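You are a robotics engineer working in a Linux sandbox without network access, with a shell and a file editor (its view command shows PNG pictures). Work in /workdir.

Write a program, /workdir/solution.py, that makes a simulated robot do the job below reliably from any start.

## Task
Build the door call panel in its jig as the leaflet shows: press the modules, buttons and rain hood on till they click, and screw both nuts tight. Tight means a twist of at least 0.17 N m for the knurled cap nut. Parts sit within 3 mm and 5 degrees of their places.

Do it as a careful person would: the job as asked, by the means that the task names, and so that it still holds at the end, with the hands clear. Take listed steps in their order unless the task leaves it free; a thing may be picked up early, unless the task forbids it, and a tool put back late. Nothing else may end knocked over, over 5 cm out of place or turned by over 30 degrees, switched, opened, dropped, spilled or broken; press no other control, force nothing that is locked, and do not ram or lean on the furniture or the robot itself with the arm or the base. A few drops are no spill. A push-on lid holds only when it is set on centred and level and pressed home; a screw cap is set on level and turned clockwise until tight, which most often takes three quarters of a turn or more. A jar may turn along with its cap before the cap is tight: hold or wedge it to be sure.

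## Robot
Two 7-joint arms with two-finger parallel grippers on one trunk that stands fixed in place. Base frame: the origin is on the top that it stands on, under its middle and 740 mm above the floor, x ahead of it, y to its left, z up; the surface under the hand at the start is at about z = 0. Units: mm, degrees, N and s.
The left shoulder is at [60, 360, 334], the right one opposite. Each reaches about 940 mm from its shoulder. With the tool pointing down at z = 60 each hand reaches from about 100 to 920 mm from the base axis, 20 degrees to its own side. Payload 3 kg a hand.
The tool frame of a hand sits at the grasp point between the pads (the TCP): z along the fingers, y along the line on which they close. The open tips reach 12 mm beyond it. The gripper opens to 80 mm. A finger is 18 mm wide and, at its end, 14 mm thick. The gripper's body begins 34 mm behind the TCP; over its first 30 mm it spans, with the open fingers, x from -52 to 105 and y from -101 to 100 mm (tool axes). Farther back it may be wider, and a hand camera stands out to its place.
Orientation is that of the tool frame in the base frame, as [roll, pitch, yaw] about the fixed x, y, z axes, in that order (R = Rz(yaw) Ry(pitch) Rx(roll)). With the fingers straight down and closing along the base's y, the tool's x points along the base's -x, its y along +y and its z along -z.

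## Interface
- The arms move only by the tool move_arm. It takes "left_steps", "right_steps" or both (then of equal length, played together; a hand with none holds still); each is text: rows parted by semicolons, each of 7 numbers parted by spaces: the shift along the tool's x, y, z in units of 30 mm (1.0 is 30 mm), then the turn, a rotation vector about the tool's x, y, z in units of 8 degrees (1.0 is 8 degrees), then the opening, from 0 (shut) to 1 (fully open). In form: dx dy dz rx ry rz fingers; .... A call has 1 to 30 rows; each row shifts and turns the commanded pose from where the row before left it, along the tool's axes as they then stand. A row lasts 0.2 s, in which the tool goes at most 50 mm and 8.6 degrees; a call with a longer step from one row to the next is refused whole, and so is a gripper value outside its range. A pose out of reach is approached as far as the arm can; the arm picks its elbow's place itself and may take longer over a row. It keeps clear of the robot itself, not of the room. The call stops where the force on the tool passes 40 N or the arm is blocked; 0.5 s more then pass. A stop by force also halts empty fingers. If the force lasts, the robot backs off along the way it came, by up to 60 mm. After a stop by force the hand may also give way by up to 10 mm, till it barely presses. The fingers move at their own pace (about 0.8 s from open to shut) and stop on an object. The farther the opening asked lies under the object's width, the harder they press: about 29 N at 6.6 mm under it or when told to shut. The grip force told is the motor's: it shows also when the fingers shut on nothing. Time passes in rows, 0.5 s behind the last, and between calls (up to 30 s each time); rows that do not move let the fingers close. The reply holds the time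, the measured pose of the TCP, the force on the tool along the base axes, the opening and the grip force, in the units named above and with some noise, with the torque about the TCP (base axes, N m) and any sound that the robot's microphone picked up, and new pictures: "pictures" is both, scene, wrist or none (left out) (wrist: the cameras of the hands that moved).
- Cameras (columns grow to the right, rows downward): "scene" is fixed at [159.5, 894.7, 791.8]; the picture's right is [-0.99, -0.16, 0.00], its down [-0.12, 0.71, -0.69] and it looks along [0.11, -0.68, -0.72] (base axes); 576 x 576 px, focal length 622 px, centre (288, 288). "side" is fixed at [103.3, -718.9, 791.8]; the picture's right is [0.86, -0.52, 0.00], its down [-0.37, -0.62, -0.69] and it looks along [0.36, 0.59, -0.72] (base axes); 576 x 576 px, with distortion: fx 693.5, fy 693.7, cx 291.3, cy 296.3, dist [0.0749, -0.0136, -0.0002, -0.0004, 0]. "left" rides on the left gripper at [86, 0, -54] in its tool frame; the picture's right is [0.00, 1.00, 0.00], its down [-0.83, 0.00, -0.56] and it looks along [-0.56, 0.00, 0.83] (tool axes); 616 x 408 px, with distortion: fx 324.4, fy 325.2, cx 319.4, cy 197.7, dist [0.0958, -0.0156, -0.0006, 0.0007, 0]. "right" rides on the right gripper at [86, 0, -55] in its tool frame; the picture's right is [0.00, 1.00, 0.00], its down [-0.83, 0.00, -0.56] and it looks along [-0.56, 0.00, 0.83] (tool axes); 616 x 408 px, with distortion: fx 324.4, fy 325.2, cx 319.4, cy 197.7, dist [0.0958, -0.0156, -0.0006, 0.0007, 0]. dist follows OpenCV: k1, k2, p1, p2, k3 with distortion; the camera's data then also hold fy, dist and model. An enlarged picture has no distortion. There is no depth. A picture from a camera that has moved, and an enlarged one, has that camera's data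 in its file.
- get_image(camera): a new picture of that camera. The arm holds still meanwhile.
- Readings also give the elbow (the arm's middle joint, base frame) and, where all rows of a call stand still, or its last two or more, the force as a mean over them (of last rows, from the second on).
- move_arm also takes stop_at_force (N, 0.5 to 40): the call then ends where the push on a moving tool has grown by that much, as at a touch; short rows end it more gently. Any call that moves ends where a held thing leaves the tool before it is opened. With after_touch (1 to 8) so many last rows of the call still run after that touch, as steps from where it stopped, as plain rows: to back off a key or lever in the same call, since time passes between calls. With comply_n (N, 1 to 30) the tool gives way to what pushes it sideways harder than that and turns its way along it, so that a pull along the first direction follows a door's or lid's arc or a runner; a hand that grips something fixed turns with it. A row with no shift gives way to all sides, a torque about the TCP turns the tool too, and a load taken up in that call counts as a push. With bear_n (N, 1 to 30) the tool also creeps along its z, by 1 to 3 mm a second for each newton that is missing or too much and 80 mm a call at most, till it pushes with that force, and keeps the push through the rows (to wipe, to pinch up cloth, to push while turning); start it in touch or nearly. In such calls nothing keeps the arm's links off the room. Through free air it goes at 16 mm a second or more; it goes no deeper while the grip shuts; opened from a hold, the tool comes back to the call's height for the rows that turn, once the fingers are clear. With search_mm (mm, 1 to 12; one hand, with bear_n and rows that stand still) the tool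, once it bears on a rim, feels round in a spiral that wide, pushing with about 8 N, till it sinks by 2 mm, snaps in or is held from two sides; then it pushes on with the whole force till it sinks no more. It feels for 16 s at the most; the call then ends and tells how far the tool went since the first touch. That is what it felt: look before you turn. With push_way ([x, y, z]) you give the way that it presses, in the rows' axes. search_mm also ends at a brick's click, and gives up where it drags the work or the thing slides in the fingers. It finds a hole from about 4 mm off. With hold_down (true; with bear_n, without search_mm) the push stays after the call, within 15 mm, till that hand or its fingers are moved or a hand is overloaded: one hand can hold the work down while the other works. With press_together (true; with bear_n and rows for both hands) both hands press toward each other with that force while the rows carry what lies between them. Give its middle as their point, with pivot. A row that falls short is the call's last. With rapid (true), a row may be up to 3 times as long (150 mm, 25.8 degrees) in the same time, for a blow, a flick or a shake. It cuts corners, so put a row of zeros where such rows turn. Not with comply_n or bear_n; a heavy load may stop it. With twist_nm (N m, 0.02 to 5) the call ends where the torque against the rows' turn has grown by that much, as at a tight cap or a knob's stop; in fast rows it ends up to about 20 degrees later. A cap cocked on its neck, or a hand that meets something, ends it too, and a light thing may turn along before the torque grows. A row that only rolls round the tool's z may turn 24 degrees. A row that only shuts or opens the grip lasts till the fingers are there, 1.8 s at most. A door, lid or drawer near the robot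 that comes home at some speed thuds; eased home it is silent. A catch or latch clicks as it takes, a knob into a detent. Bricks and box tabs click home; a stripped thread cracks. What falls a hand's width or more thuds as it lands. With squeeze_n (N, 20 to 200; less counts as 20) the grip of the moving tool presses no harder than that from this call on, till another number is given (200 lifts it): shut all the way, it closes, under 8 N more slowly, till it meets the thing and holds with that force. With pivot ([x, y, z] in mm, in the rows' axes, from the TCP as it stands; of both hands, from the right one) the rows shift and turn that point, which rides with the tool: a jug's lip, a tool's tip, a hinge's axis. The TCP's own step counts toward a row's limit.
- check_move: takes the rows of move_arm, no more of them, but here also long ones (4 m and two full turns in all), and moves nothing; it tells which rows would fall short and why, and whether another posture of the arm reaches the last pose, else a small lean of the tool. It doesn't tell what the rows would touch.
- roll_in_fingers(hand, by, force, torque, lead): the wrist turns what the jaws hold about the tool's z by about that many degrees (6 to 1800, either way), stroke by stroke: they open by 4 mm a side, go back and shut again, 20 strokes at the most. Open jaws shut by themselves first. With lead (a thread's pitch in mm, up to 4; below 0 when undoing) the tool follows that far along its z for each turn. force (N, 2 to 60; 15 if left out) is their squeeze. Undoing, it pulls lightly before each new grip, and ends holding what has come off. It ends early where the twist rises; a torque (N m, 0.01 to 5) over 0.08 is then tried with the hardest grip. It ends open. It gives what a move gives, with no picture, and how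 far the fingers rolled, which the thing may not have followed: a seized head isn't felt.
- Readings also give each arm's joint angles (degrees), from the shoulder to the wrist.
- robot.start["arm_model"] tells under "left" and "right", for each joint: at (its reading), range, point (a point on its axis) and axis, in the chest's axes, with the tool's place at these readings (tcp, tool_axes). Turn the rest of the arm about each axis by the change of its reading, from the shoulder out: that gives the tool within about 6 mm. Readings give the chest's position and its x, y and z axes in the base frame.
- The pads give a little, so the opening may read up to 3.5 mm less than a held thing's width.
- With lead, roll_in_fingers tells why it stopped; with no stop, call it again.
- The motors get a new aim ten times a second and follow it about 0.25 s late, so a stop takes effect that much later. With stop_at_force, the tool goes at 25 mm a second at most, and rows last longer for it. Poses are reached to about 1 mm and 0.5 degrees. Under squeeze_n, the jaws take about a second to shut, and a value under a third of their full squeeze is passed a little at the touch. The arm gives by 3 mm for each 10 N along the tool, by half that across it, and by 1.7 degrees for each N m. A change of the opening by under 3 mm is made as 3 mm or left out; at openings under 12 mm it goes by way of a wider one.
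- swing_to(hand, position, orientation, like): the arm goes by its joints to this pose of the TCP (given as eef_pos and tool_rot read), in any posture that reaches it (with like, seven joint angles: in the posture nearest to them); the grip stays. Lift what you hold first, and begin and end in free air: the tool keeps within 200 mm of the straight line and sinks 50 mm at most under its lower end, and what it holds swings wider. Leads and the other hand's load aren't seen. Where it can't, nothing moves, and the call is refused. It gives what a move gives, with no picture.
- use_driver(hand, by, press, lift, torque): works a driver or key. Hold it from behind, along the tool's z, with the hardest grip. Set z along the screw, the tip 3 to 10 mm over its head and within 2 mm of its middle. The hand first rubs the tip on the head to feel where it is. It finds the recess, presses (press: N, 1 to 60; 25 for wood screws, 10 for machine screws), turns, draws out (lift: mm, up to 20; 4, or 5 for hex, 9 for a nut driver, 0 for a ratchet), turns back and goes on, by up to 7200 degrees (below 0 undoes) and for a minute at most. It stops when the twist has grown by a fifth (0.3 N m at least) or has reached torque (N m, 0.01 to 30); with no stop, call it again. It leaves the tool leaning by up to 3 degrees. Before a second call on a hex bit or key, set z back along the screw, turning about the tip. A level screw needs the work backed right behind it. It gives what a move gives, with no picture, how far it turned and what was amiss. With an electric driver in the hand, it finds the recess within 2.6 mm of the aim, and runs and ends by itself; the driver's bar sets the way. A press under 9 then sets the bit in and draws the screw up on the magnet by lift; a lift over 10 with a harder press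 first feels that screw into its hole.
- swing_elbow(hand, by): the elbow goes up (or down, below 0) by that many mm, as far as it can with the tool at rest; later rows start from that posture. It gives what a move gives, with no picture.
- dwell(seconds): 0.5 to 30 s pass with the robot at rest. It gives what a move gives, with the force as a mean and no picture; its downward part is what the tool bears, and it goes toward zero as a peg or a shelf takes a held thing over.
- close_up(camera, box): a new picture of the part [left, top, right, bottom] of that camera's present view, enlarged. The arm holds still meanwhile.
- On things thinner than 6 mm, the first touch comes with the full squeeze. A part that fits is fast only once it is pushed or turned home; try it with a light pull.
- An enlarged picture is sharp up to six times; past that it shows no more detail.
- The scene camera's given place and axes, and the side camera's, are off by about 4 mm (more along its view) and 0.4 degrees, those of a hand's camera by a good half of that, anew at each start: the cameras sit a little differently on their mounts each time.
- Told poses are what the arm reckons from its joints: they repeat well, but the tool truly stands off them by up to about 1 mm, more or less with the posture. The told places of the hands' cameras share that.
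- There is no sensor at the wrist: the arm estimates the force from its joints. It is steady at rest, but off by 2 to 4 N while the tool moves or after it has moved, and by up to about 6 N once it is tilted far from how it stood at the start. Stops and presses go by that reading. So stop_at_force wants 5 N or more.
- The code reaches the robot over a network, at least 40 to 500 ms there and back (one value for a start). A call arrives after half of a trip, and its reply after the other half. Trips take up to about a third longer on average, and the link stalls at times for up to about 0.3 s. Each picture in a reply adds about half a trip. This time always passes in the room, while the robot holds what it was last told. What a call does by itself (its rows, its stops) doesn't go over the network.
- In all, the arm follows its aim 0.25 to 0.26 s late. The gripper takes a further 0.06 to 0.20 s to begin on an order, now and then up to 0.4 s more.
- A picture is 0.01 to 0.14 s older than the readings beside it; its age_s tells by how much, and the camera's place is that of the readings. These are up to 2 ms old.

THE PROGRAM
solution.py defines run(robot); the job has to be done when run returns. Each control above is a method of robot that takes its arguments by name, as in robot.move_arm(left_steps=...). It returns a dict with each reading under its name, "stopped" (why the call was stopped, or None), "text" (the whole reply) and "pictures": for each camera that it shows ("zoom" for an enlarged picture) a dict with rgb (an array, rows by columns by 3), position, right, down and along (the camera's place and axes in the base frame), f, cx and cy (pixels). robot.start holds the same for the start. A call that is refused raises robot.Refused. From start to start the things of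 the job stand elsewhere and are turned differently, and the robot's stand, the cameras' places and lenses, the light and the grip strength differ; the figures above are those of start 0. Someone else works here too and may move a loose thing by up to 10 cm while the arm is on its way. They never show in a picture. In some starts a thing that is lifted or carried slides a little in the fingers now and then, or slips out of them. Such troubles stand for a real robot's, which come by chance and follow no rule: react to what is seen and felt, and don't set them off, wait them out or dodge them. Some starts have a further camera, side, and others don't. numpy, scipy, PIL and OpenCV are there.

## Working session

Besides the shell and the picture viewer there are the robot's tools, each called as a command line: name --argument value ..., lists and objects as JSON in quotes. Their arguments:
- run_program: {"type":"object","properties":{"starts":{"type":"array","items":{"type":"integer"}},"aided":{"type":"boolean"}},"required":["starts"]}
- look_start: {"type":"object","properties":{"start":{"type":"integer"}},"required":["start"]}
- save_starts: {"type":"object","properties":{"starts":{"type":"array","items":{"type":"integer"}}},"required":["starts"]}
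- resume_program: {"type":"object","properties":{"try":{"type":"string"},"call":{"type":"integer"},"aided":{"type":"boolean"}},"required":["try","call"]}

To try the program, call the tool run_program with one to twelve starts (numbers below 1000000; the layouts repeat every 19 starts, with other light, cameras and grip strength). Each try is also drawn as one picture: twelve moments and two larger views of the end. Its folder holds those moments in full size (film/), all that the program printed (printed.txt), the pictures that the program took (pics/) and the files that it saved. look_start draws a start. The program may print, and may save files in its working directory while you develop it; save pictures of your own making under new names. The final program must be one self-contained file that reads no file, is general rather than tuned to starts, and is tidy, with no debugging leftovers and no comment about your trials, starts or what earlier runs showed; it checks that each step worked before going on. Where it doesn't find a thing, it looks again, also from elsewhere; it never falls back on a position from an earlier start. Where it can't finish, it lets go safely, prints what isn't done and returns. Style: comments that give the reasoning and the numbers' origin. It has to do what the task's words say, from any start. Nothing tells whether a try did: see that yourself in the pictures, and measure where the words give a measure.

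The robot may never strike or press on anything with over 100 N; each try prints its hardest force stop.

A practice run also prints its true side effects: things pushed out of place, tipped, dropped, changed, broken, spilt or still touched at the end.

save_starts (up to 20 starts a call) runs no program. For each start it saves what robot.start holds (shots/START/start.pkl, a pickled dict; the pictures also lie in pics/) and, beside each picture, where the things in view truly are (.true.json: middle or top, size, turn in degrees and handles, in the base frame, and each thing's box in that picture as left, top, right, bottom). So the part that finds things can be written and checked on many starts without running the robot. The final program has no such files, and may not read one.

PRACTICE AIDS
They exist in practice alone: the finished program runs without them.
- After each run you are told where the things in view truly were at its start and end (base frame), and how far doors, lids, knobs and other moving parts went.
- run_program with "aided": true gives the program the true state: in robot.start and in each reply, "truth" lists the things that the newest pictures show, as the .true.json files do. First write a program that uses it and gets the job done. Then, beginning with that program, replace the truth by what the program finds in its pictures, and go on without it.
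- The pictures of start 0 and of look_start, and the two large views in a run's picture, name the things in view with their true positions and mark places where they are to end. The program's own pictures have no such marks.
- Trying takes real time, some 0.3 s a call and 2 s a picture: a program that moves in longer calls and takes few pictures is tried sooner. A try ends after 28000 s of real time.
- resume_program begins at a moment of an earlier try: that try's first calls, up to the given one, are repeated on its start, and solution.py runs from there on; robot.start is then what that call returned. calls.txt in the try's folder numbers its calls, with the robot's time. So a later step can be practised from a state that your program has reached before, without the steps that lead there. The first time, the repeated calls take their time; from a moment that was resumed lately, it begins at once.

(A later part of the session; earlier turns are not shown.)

```bash
cd /workdir && cat src/50_chain.py src/55_room.py src/60_arm.py
```

```text
# ---------------------------------------------------------------------------------------------
# The robot's kinematics and bulk. Obstacles are rows of (x, y, z, radius).
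# ---------------------------------------------------------------------------------------------

DOWN = turn(y=180)      # fingers down, closing along y
TIP = 12.0              # how far the fingertips reach beyond the TCP


def spheres(points, radius):
    points = np.asarray(points, float)
    return np.concatenate([points, np.broadcast_to(radius, points.shape[:-1])[..., None]], -1)


def hand_boxes(gap):
    """The hand as boxes in the tool frame, n x 3 x (low, high); the two pads come first."""
    g = gap / 2
    finger = [(9, g + 14, -6, TIP), (10.5, g + 20, -12, -6), (11, g + 27, -34, -12)]
    boxes = [[(-x, x), sorted((g * side, y * side)), (z0, z1)]
             for x, y, z0, z1 in finger for side in (-1, 1)]
    return np.array(boxes + [
        [(-20, 20), (-102, 102), (-60, -34)], [(-32, 32), (-102, 102), (-100, -60)],    # body
        [(-53, 0), (-16, 16), (-80, -42)], [(-50, 50), (-50, 50), (-170, -100)],    # plug, wrist
        [(0, 108), (-22, 22), (-90, -60)], [(77, 98), (-22, 22), (-60, -47)]])    # camera


def box_corners(boxes):
    return np.array([corner for box in boxes for corner in itertools.product(*box)])


def box_distance(boxes, points):
    """Distance of each point from the nearest box; 0 inside one."""
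    outside = np.abs(points[..., None, :] - boxes.mean(2)) - np.ptp(boxes, axis=2) / 2
    return np.sqrt(np.square(np.maximum(outside, 0)).sum(-1).min(-1))


def sphere_gap(own, others):
    """The least gap between each set of own spheres (n x m x 4) and the others (k x 4)."""
    if not len(others):
        return np.full(len(own), np.inf)
    gaps = cdist(own[..., :3].reshape(-1, 3), others[:, :3]) - others[:, 3]
    return (gaps.min(1).reshape(own.shape[:2]) - own[..., 3]).min(1)


class Chain:
    """One arm, built from robot.start['arm_model']. All methods take many postures at once."""

    def __init__(self, model, chest):
        self.at = np.array(model['at'])
        self.low, self.high = np.array(model['range']).T
        self.points = np.array(model['point']) + chest
        self.axes = np.array(model['axis']) / np.linalg.norm(model['axis'], axis=1)[:, None]
        self.tool = shift(*(np.array(model['tcp']) + chest))
        self.tool[:3, :3] = Rotation.from_matrix(np.array(model['tool_axes']).T).as_matrix()
        self.shoulder = self.points[0]
        self.cross = np.cross(np.eye(3), self.axes[:, None])

    def forward(self, q):
        """Tool poses, and the joints' points and axes."""
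        angle = np.radians(np.atleast_2d(q) - self.at)[..., None, None]
        T = np.tile(np.eye(4), (len(angle), 1, 1))
        R, p = T[:, :3, :3], T[:, :3, 3]
        points, axes = [], []
        for i, K in enumerate(self.cross):
            points.append(R @ self.points[i] + p)
            axes.append(R @ self.axes[i])
            R = R @ (np.eye(3) + np.sin(angle[:, i]) * K + (1 - np.cos(angle[:, i])) * K @ K)
            p = points[-1] - R @ self.points[i]
        T[:, :3, :3], T[:, :3, 3] = R, p
        return T @ self.tool, np.stack(points, 1), np.stack(axes, 1)

    def solve(self, targets, seeds, free=False):
        """Damped Newton steps from the seeds; gives the postures and which reach their target.

        The third joint keeps its value, which settles the elbow; with `free` all seven move as
        little as they can, as they do under move_arm. The last joint may wind without end here.
        """
        low, high = np.r_[self.low[:6] + 3, -np.inf], np.r_[self.high[:6] - 3, np.inf]
        q = np.array(seeds, float, ndmin=2)
        for _ in range(25):
            T, points, axes = self.forward(q)
            # A turn is weighed as the way it makes 250 mm out, about the hand's length.
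            error = np.hstack([targets[..., :3, 3] - T[:, :3, 3], 250 * Rotation.from_matrix(
                targets[..., :3, :3] @ T[:, :3, :3].transpose(0, 2, 1)).as_rotvec()])
            miss = np.linalg.norm(error, axis=1)
            if miss.max() < 0.3:
                break
            J = np.concatenate([np.cross(axes, T[:, None, :3, 3] - points), 250 * axes], 2)
            J[:, 2] *= free
            step = J @ np.linalg.solve(J.transpose(0, 2, 1) @ J + 30 * np.eye(6), error[..., None])
            step = np.degrees(step[..., 0])
            step /= np.maximum(np.abs(step).max(1, keepdims=True) / 30, 1)
            q = np.clip(q + step, low, high)
        return q, miss < 1.0

    def natural(self, targets, elbow=0.0):
        """Postures with the elbow up and the wrist unflipped, and which of them exist."""
        wrist = targets[:, :3, 3] - 210 * targets[:, :3, 2] - self.shoulder
        q = np.tile([0.0, 10, elbow, 125, 0, 45, 0], (len(targets), 1))
        q[:, 0] = np.degrees(np.arctan2(wrist[:, 1], wrist[:, 0])) * self.axes[0, 2] - elbow
        T, _, axes = self.forward(q)
        rest = Rotation.from_matrix(targets[:, :3, :3] @ T[:, :3, :3].transpose(0, 2, 1)).as_quat()
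        q[:, 6] = 2 * np.degrees(np.arctan2((rest[:, :3] * axes[:, 6]).sum(1), rest[:, 3]))
        q, reached = self.solve(targets, q)
        middle = (self.low[6] + self.high[6]) / 2
        q[:, 6] = (q[:, 6] - middle + 180) % 360 - 180 + middle
        return q, reached & (self.slack(q) > 2) & (np.abs(q[:, 4]) < 125)

    def slack(self, q):
        """Degrees to the nearest joint's end."""
        return np.minimum(q - self.low, self.high - q).min(-1)

    def links(self, q):
        """Spheres round the shoulder and upper arm (first 5), elbow, forearm and wrist."""
        T, points, axes = self.forward(q)
        shoulder, upper, elbow, wrist = (points[:, i] for i in (1, 2, 3, 5))
        tcp, back = T[:, :3, 3], -T[:, :3, 2]
        # The forearm passes the wrist on one side, along the sixth axis.
        centres, radii = zip(
            (shoulder - 60 * axes[:, 1], 60), (shoulder + 60 * axes[:, 1], 60),
            *[(shoulder + t * (upper - shoulder), 62) for t in (0.25, 0.5, 0.75)],
            (elbow - 50 * axes[:, 3], 62), (elbow + 50 * axes[:, 3], 62),
            *[(elbow + t * (wrist - elbow) + side * axes[:, 5], radius)
              for t, side, radius in ((0.4, 0, 62), (0.7, 60, 42), (1, 75, 48), (1, 0, 55))],
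            (tcp + 250 * back, 50), (tcp + 190 * back, 50))
        return spheres(np.stack(centres, 1), np.array(radii))


# ---------------------------------------------------------------------------------------------
# What is known of the room
# ---------------------------------------------------------------------------------------------

class Thing:
    def __init__(self, kind):
        self.kind, self.shape = kind, SHAPES[kind]
        self.pose, self.score = None, 0.0       # where it lies, and how well it was seen there
        self.last_seen = None                   # where to look first when it is lost
        self.fitted = False                     # whether it is part of the panel

    @property
    def item(self):
        return self.shape, self.pose

    @property
    def middle(self):
        return apply(self.pose, self.shape.middle)

    def lose(self, place=None):
        self.last_seen = self.middle if place is None else place
        self.pose, self.score, self.fitted = None, 0.0, False


CELL = 5
GROUND = np.stack(np.meshgrid(np.arange(-150, 900, CELL), np.arange(-800, 1000, CELL), 0.0,
                              indexing='ij'), -1)[:, :, 0]


def on_ground(view, mask):
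    """A mask of pixels, carried over to the cells of the ground."""
    uv = view.project(GROUND)
    return (sample(mask.astype(np.uint8), uv.round()) > 0) & view.inside(uv)


class Room:
    def __init__(self, things):
        self.things = things
        self.leaflet = Thing('leaflet')
        self.clutter = np.zeros((0, 4))
        self.mat = np.array([[-150, -800], [900, 1000]])
        # Till the table has been seen, the hands stay high and come no nearer to the wall.
        self.floor, self.wall = 290.0, 720.0

    def known(self, without=()):
        return [t.item for t in (*self.things, self.leaflet)
                if t.pose is not None and t not in without]

    def unexplained(self, view, without=()):
        """The pixels over the mat that show neither it, nor the robot, nor a known thing."""
        mask = (view.paints[..., 0] < 0.3) & ~view.covered(view.blockers + self.known(without), 3)
        v, u = np.nonzero(mask)
        places = view.ground(np.c_[u, v])
        rays = (places - view.eye) / np.linalg.norm(places - view.eye, axis=1)[:, None]
        centres = view.robot[:, :3] - view.eye
        along = (rays @ centres.T).clip(min=0)
        on_robot = (np.square(centres).sum(1) - along ** 2 < view.robot[:, 3] ** 2).any(1)
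        mask[v, u] = ~on_robot & ((places[:, :2] > self.mat[0]) & (places[:, :2] < self.mat[1])).all(1)
        return cv2.morphologyEx(mask.astype(np.uint8), cv2.MORPH_OPEN, np.ones((2, 2)))

    def chart_mat(self, views):
        """Find the mat's edges, and the leaflet from the bare mat round its foot."""
        bare = np.any([on_ground(v, (v.paints[..., 0] > 0.5) & ~v.covered(v.blockers, 3))
                       for v in views], axis=0)
        labels, _ = ndimage.label(ndimage.binary_opening(bare, iterations=2))
        cells = GROUND[labels == np.bincount(labels[labels > 0]).argmax()][:, :2]
        self.mat = np.percentile(cells, [0.1, 99.9], axis=0)
        # The table ends 40 mm beyond the mat, and the wall stands right behind it.
        self.floor, self.wall = 45.0, self.mat[1, 0] + 35

        x, y = np.mgrid[-300:301:CELL, -300:301:CELL]
        best = (0.4, None)
        for yaw in range(-130, -49, 2):     # the leaflet faces the robot, more or less
            along, back, _ = apply(turn(z=-yaw), np.stack([x, y, 0 * x], -1)).transpose(2, 0, 1)
            outside = np.maximum(np.abs(along) - 210, -96.5 - back)
            inner, outer = (outside < 0) & (back < -20), (outside > 0) & (outside < 25) & (back < 0)
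            merit = cv2.filter2D(bare.astype(np.float32), -1, outer / outer.sum() - 4 * inner / inner.sum(),
                                 borderType=cv2.BORDER_CONSTANT)
            # The mat's own far edge looks much the same from the front.
            merit[GROUND[..., 0] > self.mat[1, 0] + 40] = 0
            if merit.max() > best[0]:
                best = merit.max(), on_table(*GROUND.reshape(-1, 3)[merit.argmax(), :2], yaw)
        if best[1] is not None:
            self.leaflet.pose, _ = fit_pose(self.leaflet.shape, best[1], views, [4, 4, 0.5, 0.1, 0.1, 1])
        return bare

    def chart_clutter(self, views, bare):
        """Whatever else stands on the mat counts as 80 mm high, more than a tub or a carton."""
        foreign = np.any([on_ground(view, self.unexplained(view)) for view in views], axis=0)
        cells = GROUND[::2, ::2][ndimage.binary_opening(foreign & ~bare, iterations=2)[::2, ::2]]
        self.clutter = spheres(np.vstack([cells + [0, 0, z] for z in (10, 30, 50, 70)]), 10)

    def obstacles(self, without=()):
        return np.vstack([self.clutter, *[spheres(apply(T, shape.bulk), 0)
                                          for shape, T in self.known(without)]])

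    def link_gap(self, links):
        tall = self.obstacles()
        gap = sphere_gap(links, tall[tall[:, 2] > 60])
        return np.minimum.reduce([gap, (links[..., 2] - links[..., 3]).min(1),
                                  self.wall - (links[..., 0] + links[..., 3]).max(1)])

    def box_gaps(self, boxes, poses, obstacles, floor, enough):
        """How far some boxes keep off obstacles, floor and wall at each pose, up to `enough`."""
        corners = box_corners(boxes) @ poses[:, :3, :3].transpose(0, 2, 1) + poses[:, None, :3, 3]
        lows, highs = corners.min(1), corners.max(1)
        gaps = np.minimum(lows[:, 2] - floor, self.wall - highs[:, 0]).clip(max=enough)

        def within(points, low, high):
            reach = enough + points[:, 3:]
            return points[((points[:, :3] > low - reach) & (points[:, :3] < high + reach)).all(1)]

        obstacles = within(obstacles, lows.min(0), highs.max(0))
        for i in np.flatnonzero(gaps > 0):
            near = within(obstacles, lows[i], highs[i])
            near[:, :3] = apply(inverse(poses[i]), near[:, :3])
            near = within(near, boxes[..., 0].min(0), boxes[..., 1].max(0))
            gaps[i] = (box_distance(boxes, near[:, :3]) - near[:, 3]).min(initial=gaps[i])
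        return gaps

    def travel_gap(self, poses, gap, load):
        """How far the hand and its load (shape, pose in the tool frame) keep off the room."""
        bulk = [(hand_boxes(gap), poses)]
        if load:
            bulk.append((np.column_stack([load[0].low, load[0].high])[None], poses @ load[1]))
        obstacles = self.obstacles()
        return np.min([self.box_gaps(*b, obstacles, self.floor, 20) for b in bulk], axis=0)


# ---------------------------------------------------------------------------------------------
# An arm: rows, swings, routes and its camera
# ---------------------------------------------------------------------------------------------

class Trouble(Exception):
    """A step did not go as planned; the caller looks again and makes a new plan."""


# Facing backward, an arm turns the narrow side of its shoulder to the other one's work.
PARKED = np.array([-135.0, 0, 0, 120, 0, 60, -45])


class Arm:
    def __init__(self, robot, name, room):
        self.robot, self.name, self.room, self.reply = robot, name, room, robot.start
        self.chain = Chain(robot.start['arm_model'][name], np.array(robot.start['chest position']))
        self.other = None
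        self.aim = self.pose                        # the commanded pose, which rows add to
        self.gap = min(self.read('opening'), 80.0)  # the commanded opening
        self.load = None                            # (shape, its pose in the tool frame)
        picture = robot.start['pictures'][name]
        self.camera = inverse(self.pose) @ camera_pose(picture)
        self.lens = {key: picture[key] for key in ('f', 'cx', 'cy', 'dist')}
        self.size = np.array(picture['rgb'].shape[1::-1])
        self.mount = np.eye(4)                      # how the camera truly sits, from its told place

    def read(self, key):
        return self.reply[f'{self.name}_{key}']

    @property
    def pose(self):
        T = shift(*self.read('eef_pos'))
        T[:3, :3] = Rotation.from_euler('xyz', self.read('tool_rot'), degrees=True).as_matrix()
        return T

    @property
    def joints(self):
        return np.array(self.read('joint angles'))

    # -- straight moves --

    def rows(self, poses, step, rate, rest=0):
        """Rows that lead from the commanded pose through the poses, then stand still."""
        rows, A = [], self.aim
        for B in poses:
            way, angle = apart(A, B)
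            n = max(1, math.ceil(way / step), math.ceil(angle / rate))
            part = difference(A, B) / n
            for _ in range(n):
                D = inverse(A) @ nudge(A, part)
                rows.append([*D[:3, 3] / 30, *rotvec(D) / 8])
                A = A @ D
        rows = [' '.join(f'{v:.5f}' for v in [*row, self.gap / 80])
                for row in rows + [[0] * 6] * rest]
        return [{f'{self.name}_steps': '; '.join(rows[i:i + 30])} for i in range(0, len(rows), 30)]

    def can(self, *poses):
        """Whether the robot's own check lets the tool pass through these poses from here."""
        return 'fall short' not in self.robot.check_move(**self.rows(poses, 2000, 90)[0])['text']

    def move(self, *poses, step=30.0, rate=8.0, rest=0, **options):
        """Move straight through the poses; gives why the call was stopped, or None."""
        for steps in self.rows(poses, step, rate, rest):
            self.reply = self.robot.move_arm(**steps, **options)
            short = 'out of reach' in self.reply['text']
            if short or self.reply['stopped']:
                self.aim = self.pose
                return self.reply['stopped'] or 'out of reach'
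        self.aim = self.pose if 'bear_n' in options else [self.aim, *poses][-1]
        return None

    def grip(self, gap, **options):
        self.gap = min(gap, 80.0)
        self.move(rest=1, **options)

    # -- postures and routes --

    def body(self):
        """The rest of the robot as this arm's obstacles; the other arm counts as parked."""
        links = self.chain.links if self.other is None else self.other.chain.links
        axes = [arm.chain.shoulder[:2] for arm in (self, self.other)]
        # check_move keeps the hand 101 mm off a base's axis and about 15 mm off other links.
        bases = [(*axis, z, 101 if z < 170 else 72) for axis in axes for z in range(20, 300, 20)]
        # The mast between the bases: a puck and a plate, then a pole that leans backward.
        mast = [(min(0, (100 - z) / 5), 0, z, 42 if z < 100 else 22) for z in range(10, 640, 15)]
        return np.vstack([bases, mast, links(PARKED)[0] + [0, 0, 0, 12]])

    def self_gap(self, q):
        """How far each posture keeps the arm and its hand off the rest of the robot."""
        body, links = self.body(), self.chain.links(q)
        back = np.linalg.inv(self.chain.forward(q)[0])
        near = np.concatenate([np.broadcast_to(body, (len(q), *body.shape)), links[:, :5]], 1)
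        local = near[..., :3] @ back[:, :3, :3].transpose(0, 2, 1) + back[:, None, :3, 3]
        hand = (box_distance(hand_boxes(40), local) - near[..., 3]).min(1)
        foreign = np.hypot(*(body[:, :2] - self.chain.shoulder[:2]).T) > 1
        return np.minimum.reduce([hand, sphere_gap(links[:, :7], body[foreign]),
                                  sphere_gap(links[:, 8:], body)])

    def postures(self, targets):
        """The best posture for each tool pose, and its cost (infinite where there is none)."""
        best, least = np.zeros((len(targets), 7)), np.full(len(targets), np.inf)
        for elbow in (0.0, -40.0, 40.0):
            index = np.flatnonzero(least > 1.5)
            if not len(index):
                break
            q, reached = self.chain.natural(targets[index], elbow)
            q, index = q[reached], index[reached]
            if not len(index):
                continue
            gap = np.minimum(self.self_gap(q), self.room.link_gap(self.chain.links(q)[:, 5:]))
            # The arm is stretched when the fourth joint reads about 27.
            slack = np.minimum(self.chain.slack(q), (q[:, 3] - 33) / 2)
            cost = (np.maximum(30 - gap, 0) / 10 + np.maximum(12 - slack, 0) / 4
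                    + np.maximum(np.abs(q[:, 4]) - 45, 0) / 60 + abs(elbow) / 40)
            cost[(gap < 0) | (slack < 2)] = np.inf
            better = cost < least[index]
            best[index[better]], least[index[better]] = q[better], cost[better]
        return best, least

    def raised(self, q, rise):
        """The posture from which move_arm goes straight down to q, or None."""
        T = self.chain.forward(q)[0]
        for z in np.linspace(0, rise, math.ceil(abs(rise) / 25) + 1)[1:]:
            q, reached = self.chain.solve(shift(z=z) @ T, q, free=True)
            if not reached[0] or self.chain.slack(q)[0] < 2:
                return None
        return q.reshape(7)

    def leg(self, start, goal, height):
        """Postures along the joints' own way, with the tool kept level or lifted to a height."""
        ends = []
        for q in (start, goal):
            ends.append(self.raised(q, max(height - self.chain.forward(q)[0][0, 2, 3], 0)))
            if ends[-1] is None:
                return None
        n = math.ceil(np.abs(ends[1] - ends[0])[:6].max() / 35 + 0.01)
        q = np.linspace(*ends, n + 1)
        T = self.chain.forward(q)[0]
        T[:, 2, 3] = np.linspace(T[0, 2, 3], T[-1, 2, 3], n + 1)
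        level, reached = self.chain.solve(T, q)
        keep = reached & (np.abs(level - q).max(1) < 25) & (self.chain.slack(level) > 2)
        q[keep] = level[keep]
        return [start, *q, goal]

    def is_clear(self, path):
        """A path must keep 15 mm off the room, or as much as its ends do."""
        q = np.vstack([np.linspace(a, b, 2 + int(np.abs(b - a).max() / 4))
                       for a, b in zip(path, path[1:])])
        gap = self.self_gap(q)
        if gap.min() < min(5, gap[0], gap[-1]) - 2:
            return False
        gap = np.minimum(self.room.link_gap(self.chain.links(q)[:, 5:]),
                         self.room.travel_gap(self.chain.forward(q)[0], self.gap, self.load))
        return gap.min() >= min(15, gap[0], gap[-1]) - 2

    def route(self, goal):
        """A clear path of postures to the goal, as low as possible; None if there is none."""
        start = self.joints
        # A detour leads over the middle of the table, or close round the arm's own base.
        vias = [np.r_[j1, j2, 0, j4, 0, j6, (start[6] + goal[6]) / 2]
                for j2, j4, j6 in ((-5, 150, 35), (-30, 140, 70))
                for j1 in ((start[0] + goal[0]) / 2, 30)]
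        for height in (0, 110, 150, 220, 300, 380):
            for stops in [[start, goal]] + [[start, via, goal] for via in vias if height > 110]:
                legs = [self.leg(a, b, height) for a, b in zip(stops, stops[1:])]
                if None not in legs and self.is_clear(sum(legs, [])):
                    return sum(legs, [])
        return None

    def travel(self, goal, pose=None):
        """Swing to a posture along a clear route, and end at the pose given for it."""
        if self.other and np.abs(self.other.joints - PARKED).max() > 10:
            self.other.swing_along(self.other.route(PARKED))
        self.swing_along(self.route(goal), pose)

    def swing_along(self, path, pose=None):
        if path is None:
            raise Trouble(f'the {self.name} arm has no clear way')
        for q in path:
            if np.abs(q - self.joints).max() < 2:
                continue
            # The arm's model is good to some mm only, so the very last pose is told exactly.
            last = pose is not None and np.abs(q - path[-1]).max() < 2
            T = pose if last else self.chain.forward(q)[0][0]
            angles = Rotation.from_matrix(T[:3, :3]).as_euler('xyz', degrees=True)
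            try:
                self.reply = self.robot.swing_to(hand=self.name, position=T[:3, 3].tolist(),
                                                 orientation=angles.tolist(), like=q.tolist())
            except self.robot.Refused as refusal:
                raise Trouble(f'the {self.name} arm cannot swing there: {refusal}') from None
            self.aim = T
            if self.reply['stopped'] or apart(T, self.pose)[0] > 4:
                self.aim = self.pose
                raise Trouble(f'the {self.name} arm stopped on its way: {self.reply["stopped"]}')
        if pose is not None and max(apart(self.aim, pose)) > 0.1:
            self.move(pose)

    # -- the hand's camera --

    def look(self, points=None):
        """An undistorted picture: the whole view, or enlarged round some points."""
        low, high = np.zeros(2), self.size
        if points is not None:
            p = apply(inverse(self.pose @ self.camera @ self.mount), points)
            xy = p[:, :2] / np.maximum(p[:, 2:], 1)
            r2 = np.square(xy).sum(1, keepdims=True).clip(max=1.5)
            k1, k2 = self.lens['dist'][:2]
            uv = self.lens['f'] * xy * (1 + k1 * r2 + k2 * r2 ** 2) + [self.lens['cx'], self.lens['cy']]
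            low, high = uv.min(0).clip(0, self.size), uv.max(0).clip(0, self.size)
        half = np.maximum((high - low) / 2, self.size / 12)      # sharp up to six times
        middle = np.clip((low + high) / 2, half, self.size - half)
        box = [int(v) for v in (*(middle - half), *(middle + half))]
        return View(self.robot.close_up(camera=self.name, box=box)['pictures']['zoom'], self.mount)
```

```bash
cd /workdir && cat tools/xa.py tools/xb.py tools/c1.py tools/sv.py tools/dev.py tools/truthfit.py tools/layouts.py tools/mont.py tools/mk2.sh; ls runs | tail -30 | tr '\n' ' '
```

```text
np.set_printoptions(precision=2, suppress=True, linewidth=170)
DOWN = turn(y=180)
CAM = np.eye(4); CAM[:3, :3] = np.array([[0, 1, 0], [-.8281, 0, -.5605], [-.5605, 0, .8281]]).T; CAM[:3, 3] = 86, 0, -54.5
def ypr(T): return str(np.r_[T[:3,3],Rotation.from_matrix(T[:3,:3]).as_euler('xyz',degrees=True)].round(2).tolist())
def fmt(T): return str(np.r_[T[:3,3],rotvec(T)].round(2).tolist())
def from_ypr(v):
    T = shift(*v[:3]); T[:3, :3] = Rotation.from_euler('xyz', v[3:], degrees=True).as_matrix(); return T

class Arm:
    def __init__(self, robot, name):
        self.robot, self.name, self.reply = robot, name, robot.start
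        self.mount = np.eye(4); self.aim = self.pose; self.gap = min(80, self.read('opening')); self.n = 0
    def read(self, k): return self.reply[self.name + '_' + k]
    @property
    def pose(self): return from_ypr(np.r_[self.read('eef_pos'), self.read('tool_rot')])
    def st(self, tag=''):
        r = self.reply
        extra = [l[:150] for l in r['text'].split('\n') if not l.startswith(('left_', 'right_', 'chest', 'time', 'stops so')) and 'joints allow' not in l]
        print(tag, r['time'], ypr(self.pose), 'F', self.read('contact_force'), 'M', self.read('moment'), 'o', self.read('opening'), self.read('grip_force'), extra)
    def rows(self, poses, gap=None, step=45, rate=8, rest=0):
        if gap is not None: self.gap = gap
        rows, A = [], self.aim
        for B in poses:
            d, a = apart(A, B); n = max(1, math.ceil(d / step), math.ceil(a / rate)); s = difference(A, B) / n
            for i in range(n):
                C = nudge(A, s); D = inverse(A) @ C; A = C
                rows.append([*D[:3, 3] / 30, *rotvec(D) / 8, self.gap / 80])
        rows += [[0] * 6 + [self.gap / 80]] * rest
        return rows, A
    def move(self, *poses, gap=None, step=45, rate=8, rest=0, **kw):
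        rows, end = self.rows(poses, gap, step, rate, rest)
        for i in range(0, len(rows), 30):
            self.reply = self.robot.move_arm(**{self.name + '_steps': '; '.join(' '.join('%.5f' % v for v in r) for r in rows[i:i + 30])}, **kw)
            if self.reply['stopped']: break
        self.aim = self.pose if self.reply['stopped'] or 'bear_n' in kw else end
        if 'out of reach' in self.reply['text']: print('OUT OF REACH', ypr(end)); self.aim = self.pose
    def grip(self, gap, **kw): self.move(gap=gap, rest=1, **kw)
    def swing(self, T, **kw):
        self.reply = self.robot.swing_to(hand=self.name, position=T[:3, 3].tolist(), orientation=Rotation.from_matrix(T[:3, :3]).as_euler('xyz', degrees=True).tolist(), **kw)
        self.aim = T
    def zoom(self, points, margin=10, most=6):
        p = apply(inverse(self.pose @ CAM), points); xy = p[:, :2] / np.maximum(p[:, 2:], 1)
        r2 = (xy ** 2).sum(1, keepdims=True).clip(max=1.5)
        uv = 324.8 * xy * (1 + .0958 * r2 - .0156 * r2 ** 2) + [319.4, 197.7]
        lo, hi = np.clip(uv.min(0) - margin, 0, [616, 408]), np.clip(uv.max(0) + margin, 0, [616, 408])
        half = np.maximum((hi - lo) / 2, np.array([308, 204]) / most); mid = np.clip((lo + hi) / 2, half, [616, 408] - half)
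        r = self.robot.close_up(camera=self.name, box=[int(v) for v in np.r_[mid - half, mid + half]])
        return View(r['pictures']['zoom'], self.mount)
    def show(self, view, items):
        im = view.rgb.copy()
        for shape, T in items:
            for u, v in view.project(apply(T, shape.points[view.visible(shape, T)])):
                cv2.circle(im, (int(u * 16), int(v * 16)), 12, (255, 0, 255), -1, cv2.LINE_AA, 4)
        self.n += 1
        cv2.imwrite('o%s%02d.png' % (self.name[0], self.n), im[..., ::-1])

def view_pose(target, dist, az, el):
    T = turn(z=az) @ turn(y=34.1 - el) @ DOWN
    C = T @ CAM
    return shift(*(np.array(target, float) - C[:3, 2] * dist - C[:3, 3])) @ T

def calibrate(views, shape, T, spreads=(3, 2, 1.5, 1, .7, .5, .3, .2)):
    mount = np.eye(4); own = np.zeros((len(views), 6)); n = 12 + own.size
    sig = np.r_[[2.5] * 3 + [.3] * 3, [50, 50, .7, .05, .05, 50], np.tile([.3] * 3 + [.03] * 3, len(views))]
    T0 = T
    for spread in np.repeat(spreads, 2):
        A = np.diag(1 / sig ** 2); b = -A @ np.r_[mount[:3, 3], rotvec(mount), difference(T0, T), own.ravel()]
        for i, v in enumerate(views):
            v.pose = nudge(v.told @ mount, own[i]); idx = v.visible(shape, T)
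            J, off, w, sup = edge_equations(v, shape, T, idx, spread, T[:3, 3])
            g = J[:, :3]; c = np.cross(apply(T, shape.points[idx]) - v.eye, g) * math.pi / 180
            D = np.zeros((len(idx), n)); D[:, :12] = np.hstack([-g @ v.pose[:3, :3], -c @ v.pose[:3, :3], J]); D[:, 12 + 6 * i:18 + 6 * i] = -np.hstack([g, c])
            w = w / (.3 + 2 * spread) ** 2
            A += D.T @ (D * w[:, None]); b += D.T @ (w * off)
        x = np.linalg.solve(A, b)
        mount = mount @ shift(*x[:3]) @ turn(*x[3:6]); T = nudge(T, x[6:12]); own += x[12:].reshape(-1, 6)
    print('mount', fmt(mount), 'thing', ypr(T), 'own', own.std(0), 'sd', np.sqrt(np.diag(np.linalg.inv(A)))[:12])
    return mount, T

NAMES={'panel backplate':'backplate','long bus board':'board','panel fascia':'fascia','camera module':'camera','speaker module':'speaker','reader module':'reader','knurled cap nut':'nut','rain hood':'hood','red flat button':'red','yellow flat button':'yellow','green flat button':'green','blue flat button':'blue'}
FLAT = [20, 20, .5, .1, .1, 20]
FREE = [3, 3, 3, 3, 3, 3]
def look(a, name, T, freedom=FLAT, spreads=(2.0, 1.2, 0.7, 0.4, 0.25, 0.15), tag=''):
    s = SHAPES[name]; v = a.zoom(apply(T, s.corners), 20)
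    T1, sup = fit_pose(s, T, [v], freedom, spreads); a.show(v, [(s, T1)])
    print('look', tag, name, a.n, ypr(T1), 'moved', difference(T, T1), 'support %.2f' % sup)
    return T1
def up(a, z): a.move(shift(0, 0, z - a.aim[2, 3]) @ a.aim)

def pick(a, name, P, G, width, clear=10):
    T = P @ G
    a.swing(shift(0, 0, 90) @ T); a.grip(min(80, width + 2 * clear))
    P = look(a, name, P); T = P @ G
    a.move(shift(0, 0, 20) @ T); a.move(T, step=10); a.st('at grasp')
    a.grip(0, squeeze_n=40); a.st('shut')
    G = inverse(P) @ a.pose
    a.move(shift(0, 0, 80) @ a.aim, step=20); a.st('lifted')
    P = look(a, name, a.pose @ inverse(G), FREE, tag='held')
    return inverse(P) @ a.pose

def place(a, name, G, P, under, U, width, hover=20):
    a.swing(shift(0, 0, 80) @ P @ G)
    a.move(shift(0, 0, hover) @ P @ G, step=20); a.st('hover')
    H = look(a, name, a.pose @ inverse(G), FREE, tag='held'); G = inverse(H) @ a.pose
    a.move(shift(0, 0, -3) @ P @ G, step=5, stop_at_force=8); a.st('down')
    print('part vs place', difference(P, a.pose @ inverse(G)))
    a.grip(width + 12); a.st('open')
    a.move(shift(0, 0, 90) @ a.aim, step=20)
    return look(a, name, P, FREE, tag='placed')


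def press(a, T, name, h=25):
    a.grip(0)
    top = T @ shift(0, 0, h + 12) @ DOWN
    a.move(shift(0, 0, 10) @ top, step=20)
    a.move(shift(0, 0, -8) @ top, step=1.5, stop_at_force=30); a.st('pressed')
    a.move(shift(0, 0, 70) @ top, step=20, gap=60)

def touch(a, x, y, z, yaw, tag):
    top = shift(x, y, z + 12) @ turn(z=yaw) @ DOWN
    a.swing(shift(0, 0, 70) @ top); a.grip(0)
    a.move(shift(0, 0, 5) @ top, step=20)
    a.move(rest=10, bear_n=6); a.st('touch ' + tag)
    a.move(shift(0, 0, 70) @ top, step=20)

def shot(R, p, az, el, d, r):
    try: R.swing(view_pose(p, d, az, el))
    except R.robot.Refused as e: print(e); return
    return R.zoom(np.array(p) + r * np.array(list(itertools.product((-1, 1), repeat=3))), 0)
def truth(robot, *names):
    for t in robot.get_image(camera='scene')['truth']:
        if any(n in t['name'] for n in names): print({k: v for k, v in t.items() if k != 'box'})

MODEL = {'left': {'at': [37.45, 4.25, 4.35, 114.96, -0.37, 60.82, 41.99], 'range': [[-164.0, 164.0], [-99.0, 99.0], [-164.0, 164.0], [6.0, 174.0], [-164.0, 164.0], [-33.0, 179.0], [-209.0, 119.0]], 'point': [[60.0, 360.0, 0.0], [60.0, 360.0, 0.0], [78.6, 345.8, 315.2], [139.9, 290.9, 309.1], [419.4, 40.2, 193.8], [419.4, 40.2, 193.8], [484.8, -18.6, 86.7]], 'axis': [[0.0, 0.0, -1.0], [0.6081, 0.7939, 0.0], [-0.0588, 0.0451, -0.9973], [0.6664, 0.7456, -0.0056], [-0.649, 0.5838, 0.4878], [0.6688, 0.7435, 0.0], [0.0002, -0.0002, 1.0]], 'slides': [False, False, False, False, False, False, False], 'tcp': [484.8, -18.6, -13.3], 'tool_axes': [[-1.0, -0.0003, 0.0002], [-0.0003, 1.0, 0.0002], [-0.0002, 0.0002, -1.0]]}, 'right': {'at': [0.36, -32.38, -0.44, 149.49, -0.29, 62.95, 0.05], 'range': [[-164.0, 164.0], [-99.0, 99.0], [-164.0, 164.0], [6.0, 174.0], [-164.0, 164.0], [-33.0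, 179.0], [-209.0, 119.0]], 'point': [[60.0, -360.0, 0.0], [60.0, -360.0, 0.0], [-109.2, -361.1, 266.9], [-39.5, -361.3, 311.1], [339.9, -360.9, 209.5], [339.9, -360.9, 209.5], [427.7, -360.7, 102.4]], 'axis': [[0.0, 0.0, 1.0], [-0.0064, 1.0, 0.0], [-0.5355, -0.0034, 0.8446], [0.0001, 1.0, 0.0041], [0.8901, 0.0018, -0.4558], [-0.0023, 1.0, -0.0004], [-0.0013, -0.0004, -1.0]], 'slides': [False, False, False, False, False, False, False], 'tcp': [427.6, -360.8, 2.4], 'tool_axes': [[-1.0, -0.0013, 0.0013], [-0.0013, 1.0, -0.0004], [-0.0013, -0.0004, -1.0]]}}
def natural(a, T):
    c = Chain(MODEL[a.name], np.array([0, 0, 334.]))
    az = heading(T[:3, 3] - c.shoulder) * c.axes[0, 2]
    q, ok = c.solve(T, [[az, 10, 0, 120, 0, 50, j] for j in (-180, -110, -45, 20, 90)])
    q = q[ok]
    if not len(q): print('no natural posture'); return None
    return q[np.argmin(np.abs(q[:, 6] + 45) + 2 * np.abs(q[:, 2]))].round(1).tolist()
_swing = Arm.swing
def swing(a, T, **kw):
    if 'like' not in kw:
        q = natural(a, T)
        if q: kw['like'] = q
    _swing(a, T, **kw)
Arm.swing = swing

import pickle
def run(robot):
    room = Room()
    L, R = Arm(robot, 'left', room), Arm(robot, 'right', room)
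    L.other, R.other = R, L
    data = {'start': {k: v for k, v in robot.start.items() if k != 'pictures'}, 'views': [], 'fingers': []}
    def snap(arm, pts=None):
        keep = robot.close_up
        class Spy:
            def close_up(self, **kw):
                self.r = keep(**kw); return self.r
        arm.robot = spy = Spy(); v = arm.look(pts); arm.robot = robot
        return v, dict(spy.r['pictures']['zoom'], arm=arm.name, tool=arm.pose, opening=arm.read('opening'), truth=spy.r.get('truth'))
    for arm in (L, R):
        up = shift(z=420 - arm.aim[2, 3]) @ arm.aim
        arm.move(shift(z=min(100, max(0, 350 - arm.aim[2, 3]))) @ arm.aim, shift(x=min(0, 520 - up[0, 3])) @ up, step=45)
    done = set()
    for arm, ys, yaw in ((L, (220, 590), -90), (R, (-450, -110), 90)):
        for y in ys:
            O = turn(z=yaw) @ turn(y=26) @ DOWN
            T = shift(*(np.array([350, y, 520]) - (O @ arm.camera)[:3, 3])) @ O
            q, cost = arm.postures(T[None]); print(arm.name, y, q.round(), cost)
            arm.travel(q[0], T); print(arm.reply['time'], arm.joints)
            v, d = snap(arm); d['zooms'] = []; data['views'].append(d)
            for t in d['truth']:
                c = np.array(t['centre'])
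                if max(t['size']) < 60 and abs(c[1] - y) < 215 and (t['name'], c[0]) not in done:
                    done.add((t['name'], c[0]))
                    d['zooms'].append(snap(arm, c + 45 * np.array([[-1, -1, 0], [1, 1, 0]]))[1])
        for gap in (80, 30):
            arm.grip(gap)
            pts = apply(arm.pose, [(x, y * (gap / 2 + 24), z) for x in (-12, 12) for y in (-1, 1) for z in (-12, 14)])
            data['fingers'].append(snap(arm, pts)[1])
        arm.grip(80)
    pickle.dump(data, open('survey.pkl', 'wb'))
import pickle, glob, re
def surveys():
    out={}
    for f in sorted(glob.glob('/workdir/runs/02[234]_start*/survey.pkl')):
        out[int(re.search(r'start(\d+)',f).group(1))]=f
    return out
def survey(n):
    return pickle.load(open(surveys()[n],'rb'))
def survey(n):
    """with each picture's tool pose taken from its own camera reading"""
    import dev
    d=pickle.load(open(surveys()[n],'rb'))
    cam={f['arm']:dev.inverse(f['tool'])@dev.camera_pose(f) for f in d['fingers']}
    for v in d['views']:
        for p in [v]+v['zooms']: p['tool']=dev.camera_pose(p)@dev.inverse(cam[p['arm']])
    return d
import sys, glob, json, os
sys.path.insert(0,'/workdir/tools')
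from ld import load
for _f in sorted(glob.glob('/workdir/src/*.py')):
    exec(compile(open(_f).read(),_f,'exec'),globals())
from PIL import Image
def overlay(view, items, scale=1):
    im=cv2.resize(view.rgb,None,fx=scale,fy=scale,interpolation=cv2.INTER_CUBIC)
    for shape,T in items:
        idx=view.visible(shape,T)
        for u,v in (view.project(apply(T,shape.points[idx]))+.5)*scale-.5:
            cv2.circle(im,(int(u*16),int(v*16)),14,(255,0,255),-1,cv2.LINE_AA,4)
    return im
def sheet(ims,out,cols,scale=1.0):
    ims=[cv2.resize(i,None,fx=scale,fy=scale,interpolation=cv2.INTER_AREA) for i in ims]
    w=max(i.shape[1] for i in ims); h=max(i.shape[0] for i in ims); rows=(len(ims)+cols-1)//cols
    M=np.zeros((h*rows,w*cols,3),np.uint8)
    for k,i in enumerate(ims): M[(k//cols)*h:(k//cols)*h+i.shape[0],(k%cols)*w:(k%cols)*w+i.shape[1]]=i
    Image.fromarray(M).save(out)
def fmt(T): return str(np.r_[T[:3,3],rotvec(T)].round(2).tolist())
def ypr(T): return str(np.r_[T[:3,3],Rotation.from_matrix(T[:3,:3]).as_euler('xyz',degrees=True)].round(2).tolist())
from dev import *
from sv import *
from layouts import layout, SHORT
np.set_printoptions(precision=2,suppress=True,linewidth=170)
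JIGY={**{k:250 for k in (4,5,8,11,14,16,17)},**{k:200 for k in (7,10,12,13,15)},1:150,6:150,9:150,0:100,2:50,18:50,3:-50}
def true_poses(n):
    out=[('jig',on_table(205 if n%19 in (13,15) else 255,JIGY[n%19],-90))]
    for t in layout(n%19):
        name=SHORT.get(t['name'])
        if name not in SHAPES: continue
        T=on_table(*t['centre'][:2],t['yaw'])
        if name in ('red','yellow','green','blue'): T=T@shift(0,0,9)@turn(y=90)@shift(0,0,-13)
        out.append((name,T))
    return out
import json,glob
JIG={}
def layout(s):
    things={}
    for f in sorted(glob.glob('/workdir/shots/%d/pics/*.true.json'%s)):
        for t in json.load(open(f))['things']:
            things[(t['name'],tuple(t['centre']))]=t
    return list(things.values())
SHORT={'panel backplate':'backplate','long bus board':'board','panel fascia':'fascia','camera module':'camera','speaker module':'speaker','reader module':'reader','knurled cap nut':'nut','rain hood':'hood','red flat button':'red','yellow flat button':'yellow','green flat button':'green','blue flat button':'blue','leaflet':'leaflet','sealed screw tub':'tub','wire reel':'reel'}
if __name__=='__main__':
    for s in range(19):
        L=sorted(layout(s),key=lambda t:list(SHORT).index(t['name']) if t['name'] in SHORT else 99)
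        print(s,' '.join('%s(%d,%d,%d)'%(SHORT.get(t['name'],t['name'])[:3],t['centre'][0],t['centre'][1],t['yaw']) for t in L))
import sys, numpy as np
from PIL import Image
def mont(files, out, cols, scale=1.0):
    ims=[Image.open(f).convert('RGB') for f in files]
    ims=[i.resize((int(i.width*scale),int(i.height*scale)),Image.LANCZOS) for i in ims]
    w=max(i.width for i in ims); h=max(i.height for i in ims)
    rows=(len(ims)+cols-1)//cols
    M=Image.new('RGB',(w*cols,h*rows))
    for k,i in enumerate(ims): M.paste(i,((k%cols)*w,(k//cols)*h))
    M.save(out)
if __name__=='__main__':
    mont(sys.argv[4:],sys.argv[1],int(sys.argv[2]),float(sys.argv[3]))
#!/bin/sh
cd /workdir; cat src/[1-7]*.py "$@" > solution.py
011_start18 012_start18 013_start18 014_start18 015_start18 016_start18 017_start18 018_start18 019_start13 020_start4 021_start4 022_start1007 022_start1008 023_start1009 023_start1010 023_start1011 023_start1012 023_start1013 023_start1014 023_start1015 023_start1016 023_start1017 023_start1018 023_start1019 023_start1020 024_start1021 024_start1022 024_start1023 024_start1024 024_start1025 
```

View /workdir/start0/pics/000_scene.png

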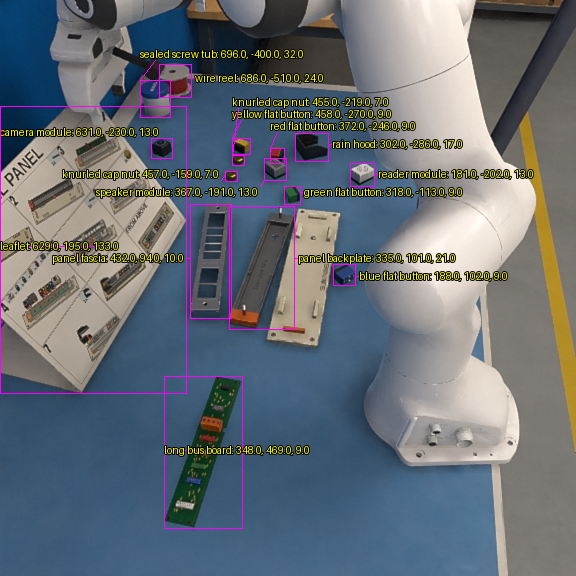

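```bash
cd /workdir && ls *.png /tmp/*.png 2>/dev/null | head -50; ls runs/00[1-6]*/pics | head -60; python3 tools/layouts.py | cut -c1-330
```

```text
runs/002_start4/pics:
000_left.json
000_left.png
000_right.json
000_right.png
000_scene.json
000_scene.png
000_side.json
000_side.png

runs/003_start4/pics:
000_left.json
000_left.png
000_right.json
000_right.png
000_scene.json
000_scene.png
000_side.json
000_side.png
003_left.json
003_left.png
004_zoom.json
004_zoom.png
005_zoom.json
005_zoom.png
006_zoom.json
006_zoom.png
007_zoom.json
007_zoom.png
008_zoom.json
008_zoom.png
009_zoom.json
009_zoom.png
010_zoom.json
010_zoom.png
012_zoom.json
012_zoom.png
013_zoom.json
013_zoom.png

runs/004_start4/pics:
000_left.json
000_left.png
000_right.json
000_right.png
000_scene.json
000_scene.png
000_side.json
000_side.png
003_zoom.json
003_zoom.png
004_zoom.json
004_zoom.png
005_zoom.json
005_zoom.png
006_zoom.json
006_zoom.png
007_zoom.json
007_zoom.png
008_zoom.json
0 bac(335,101,-94) boa(348,469,87) fas(432,94,-81) cam(631,-230,68) spe(367,-191,137) rea(181,-202,-134) nut(455,-219,49) nut(457,-159,-128) hoo(302,-286,-149) red(372,-246,-1) yel(458,-270,-118) gre(318,-113,31) blu(188,102,135) lea(629,195,-96) tub(696,-400,-86) ree(686,-510,-83)
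1 bac(339,197,-95) boa(246,518,-19) fas(460,156,97) cam(120,-23,123) spe(339,-88,51) rea(238,-162,-54) nut(238,-37,98) nut(280,-95,159) hoo(455,-220,174) red(372,-188,-35) yel(92,-154,-126) gre(485,-287,-26) blu(305,-252,-57) lea(642,131,-98) tub(696,-350,-86) ree(686,-460,-83)
2 bac(330,84,-90) boa(461,369,-9) fas(471,118,-91) cam(324,-313,-162) spe(529,-307,99) rea(477,-178,-149) nut(403,-218,-68) nut(164,-16,-79) hoo(306,-222,-94) red(345,-129,-70) yel(401,20,-20) gre(428,-281,-62) blu(472,-382,-151) lea(648,35,-87) tub(696,-450,-86) ree(686,-560,-83)
3 bac(388,16,-90) boa(171,201,59) fas(457,119,-92) cam(445,-127,9) spe(191,-313,113) rea(486,-393,55) nut(349,-313,65) nut(441,-234,109) hoo(247,-526,-85) red(467,-310,70) yel(385,-396,-102) gre(172,-235,-17) blu(365,-215,-162) lea(645,-1,-98)
4 bac(356,270,-88) boa(169,540,-116) fas(435,274,-88) cam(513,-26,7) spe(205,-93,-92) rea(407,65,-173) nut(38,-77,85) nut(373,8,46) hoo(415,-176,96) red(155,136,-134) yel(440,-92,39) gre(517,101,161) blu(142,36,104) lea(643,365,-97) tub(696,-250,-86) ree(686,-360,-83)
5 bac(359,318,-81) boa(277,593,48) fas(468,442,-88) cam(505,-20,-48) spe(295,-129,125) rea(277,-266,7) nut(417,-231,-146) nut(220,25,-175) hoo(343,-39,-37) red(102,202,68) yel(129,64,-22) gre(442,224,42) blu(381,113,149) lea(646,265,-91) tub(696,-250,-86) ree(686,-360,-83)
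6 bac(344,181,-88) boa(357,591,127) fas(439,266,87) cam(300,-125,167) spe(400,-5,-120) rea(187,-62,76) nut(374,-213,-174) nut(454,47,1) hoo(450,-201,116) red(246,-73,115) yel(304,-58,-18) gre(368,-145,98) blu(493,-303,34) lea(655,157,-83) tub(696,-350,-86) ree(686,-460,-83)
7 bac(353,278,97) boa(418,579,92) fas(437,223,-89) cam(299,-210,178) spe(407,-58,160) rea(470,-39,-141) nut(320,-55,-62) nut(404,6,153) hoo(97,118,-168) red(158,-120,-129) yel(327,71,134) gre(176,105,-99) blu(548,-178,93) lea(629,262,-76) tub(696,-300,-86) ree(686,-410,-83)
8 bac(353,301,-96) boa(245,691,-9) fas(447,261,-93) cam(386,-52,78) spe(532,88,-166) rea(395,7,73) nut(199,131,-62) nut(645,70,42) hoo(367,-230,-63) red(305,-99,58) yel(108,-218,135) gre(294,-31,-50) blu(132,108,66) lea(641,348,-79) tub(696,-250,-86) ree(686,-360,-83)
9 bac(346,123,-93) boa(365,414,4) fas(436,92,-95) cam(188,-112,-124) spe(282,-123,99) rea(329,-185,-169) nut(432,-126,157) nut(47,-91,42) hoo(423,-245,84) red(163,120,141) yel(334,-329,43) gre(186,11,-43) blu(212,-242,-92) lea(612,172,-88) tub(696,-350,-86) ree(686,-460,-83)
10 bac(347,82,-91) boa(381,500,167) fas(439,215,-92) cam(180,-19,-163) spe(295,-219,133) rea(175,-158,-56) nut(301,-126,133) nut(198,-92,163) hoo(494,-193,51) red(377,-146,-147) yel(453,0,53) gre(135,114,-15) blu(195,87,-68) lea(656,160,-84) tub(696,-300,-86) ree(686,-410,-83)
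11 bac(354,289,-81) boa(347,644,122) fas(458,318,-86) cam(119,-60,154) spe(220,-208,130) rea(462,-12,5) nut(316,94,108) nut(477,-212,-102) hoo(322,-179,-154) red(544,-138,0) yel(378,-25,23) gre(173,6,-91) blu(383,41,-20) lea(645,235,-94) tub(696,-250,-86) ree(686,-360,-83)
12 bac(344,217,-85) boa(434,500,159) fas(484,178,-79) cam(134,57,-91) spe(261,2,32) rea(367,-11,72) nut(197,-137,161) nut(467,-4,-24) hoo(591,-170,177) red(336,-157,-85) yel(455,-99,154) gre(56,112,-89) blu(373,-74,64) lea(665,200,-91) tub(696,-300,-86) ree(686,-410,-83)
13 bac(309,254,-90) boa(252,504,-172) fas(393,213,-87) cam(271,-162,-72) spe(286,-98,-179) rea(439,-278,25) nut(218,-174,-149) nut(524,-66,-148) hoo(369,-143,-88) red(322,-229,-152) yel(489,-200,63) gre(242,-36,94) blu(307,14,-26) lea(605,205,-91) tub(646,-300,-86) ree(636,-410,-83)
14 bac(354,267,-91) boa(389,636,93) fas(451,274,-94) cam(470,49,-66) spe(519,-55,95) rea(337,-179,28) nut(523,-143,-18) nut(349,-99,-106) hoo(177,-229,66) red(427,1,91) yel(330,-11,-102) gre(209,-7,171) blu(212,-156,104) lea(658,133,-88) tub(696,-250,-86) ree(686,-360,-83)
15 bac(298,273,-83) boa(317,520,156) fas(422,209,-92) cam(544,-79,-178) spe(338,-226,142) rea(230,-127,55) nut(373,-119,77) nut(387,-40,130) hoo(291,31,34) red(159,-58,-134) yel(121,-7,-92) gre(151,-213,-87) blu(424,-117,4) lea(612,274,-93) tub(646,-300,-86) ree(636,-410,-83)
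16 bac(361,207,-95) boa(346,639,23) fas(441,260,-89) cam(257,7,180) spe(197,-206,-96) rea(107,-139,99) nut(495,-97,-178) nut(388,-137,128) hoo(427,5,-45) red(496,256,7) yel(299,-148,-168) gre(498,136,106) blu(106,17,-38) lea(635,253,-91) tub(696,-250,-86) ree(686,-360,-83)
17 bac(326,310,-90) boa(196,511,-169) fas(431,350,-77) cam(264,47,149) spe(328,-198,44) rea(399,73,-115) nut(193,206,49) nut(97,-11,-42) hoo(411,-49,-100) red(455,-148,12) yel(176,83,-4) gre(343,-75,0) blu(173,-21,126) lea(637,133,-87) tub(696,-250,-86)
18 bac(345,41,-96) boa(322,329,-51) fas(456,91,-89) cam(460,-260,108) spe(363,-207,60) rea(489,-110,141) nut(279,-226,-1) nut(359,-431,85) hoo(70,-211,42) red(487,-194,-22) yel(432,-330,47) gre(173,-79,138) blu(431,-190,97) lea(666,24,-93) tub(696,-450,-86)
```

```bash
cd /workdir && python3 tools/mont.py /tmp/m.png 3 0.7 runs/003_start4/pics/00[4-9]_zoom.png runs/003_start4/pics/01[023]_zoom.png
```

```text
(no output)
```

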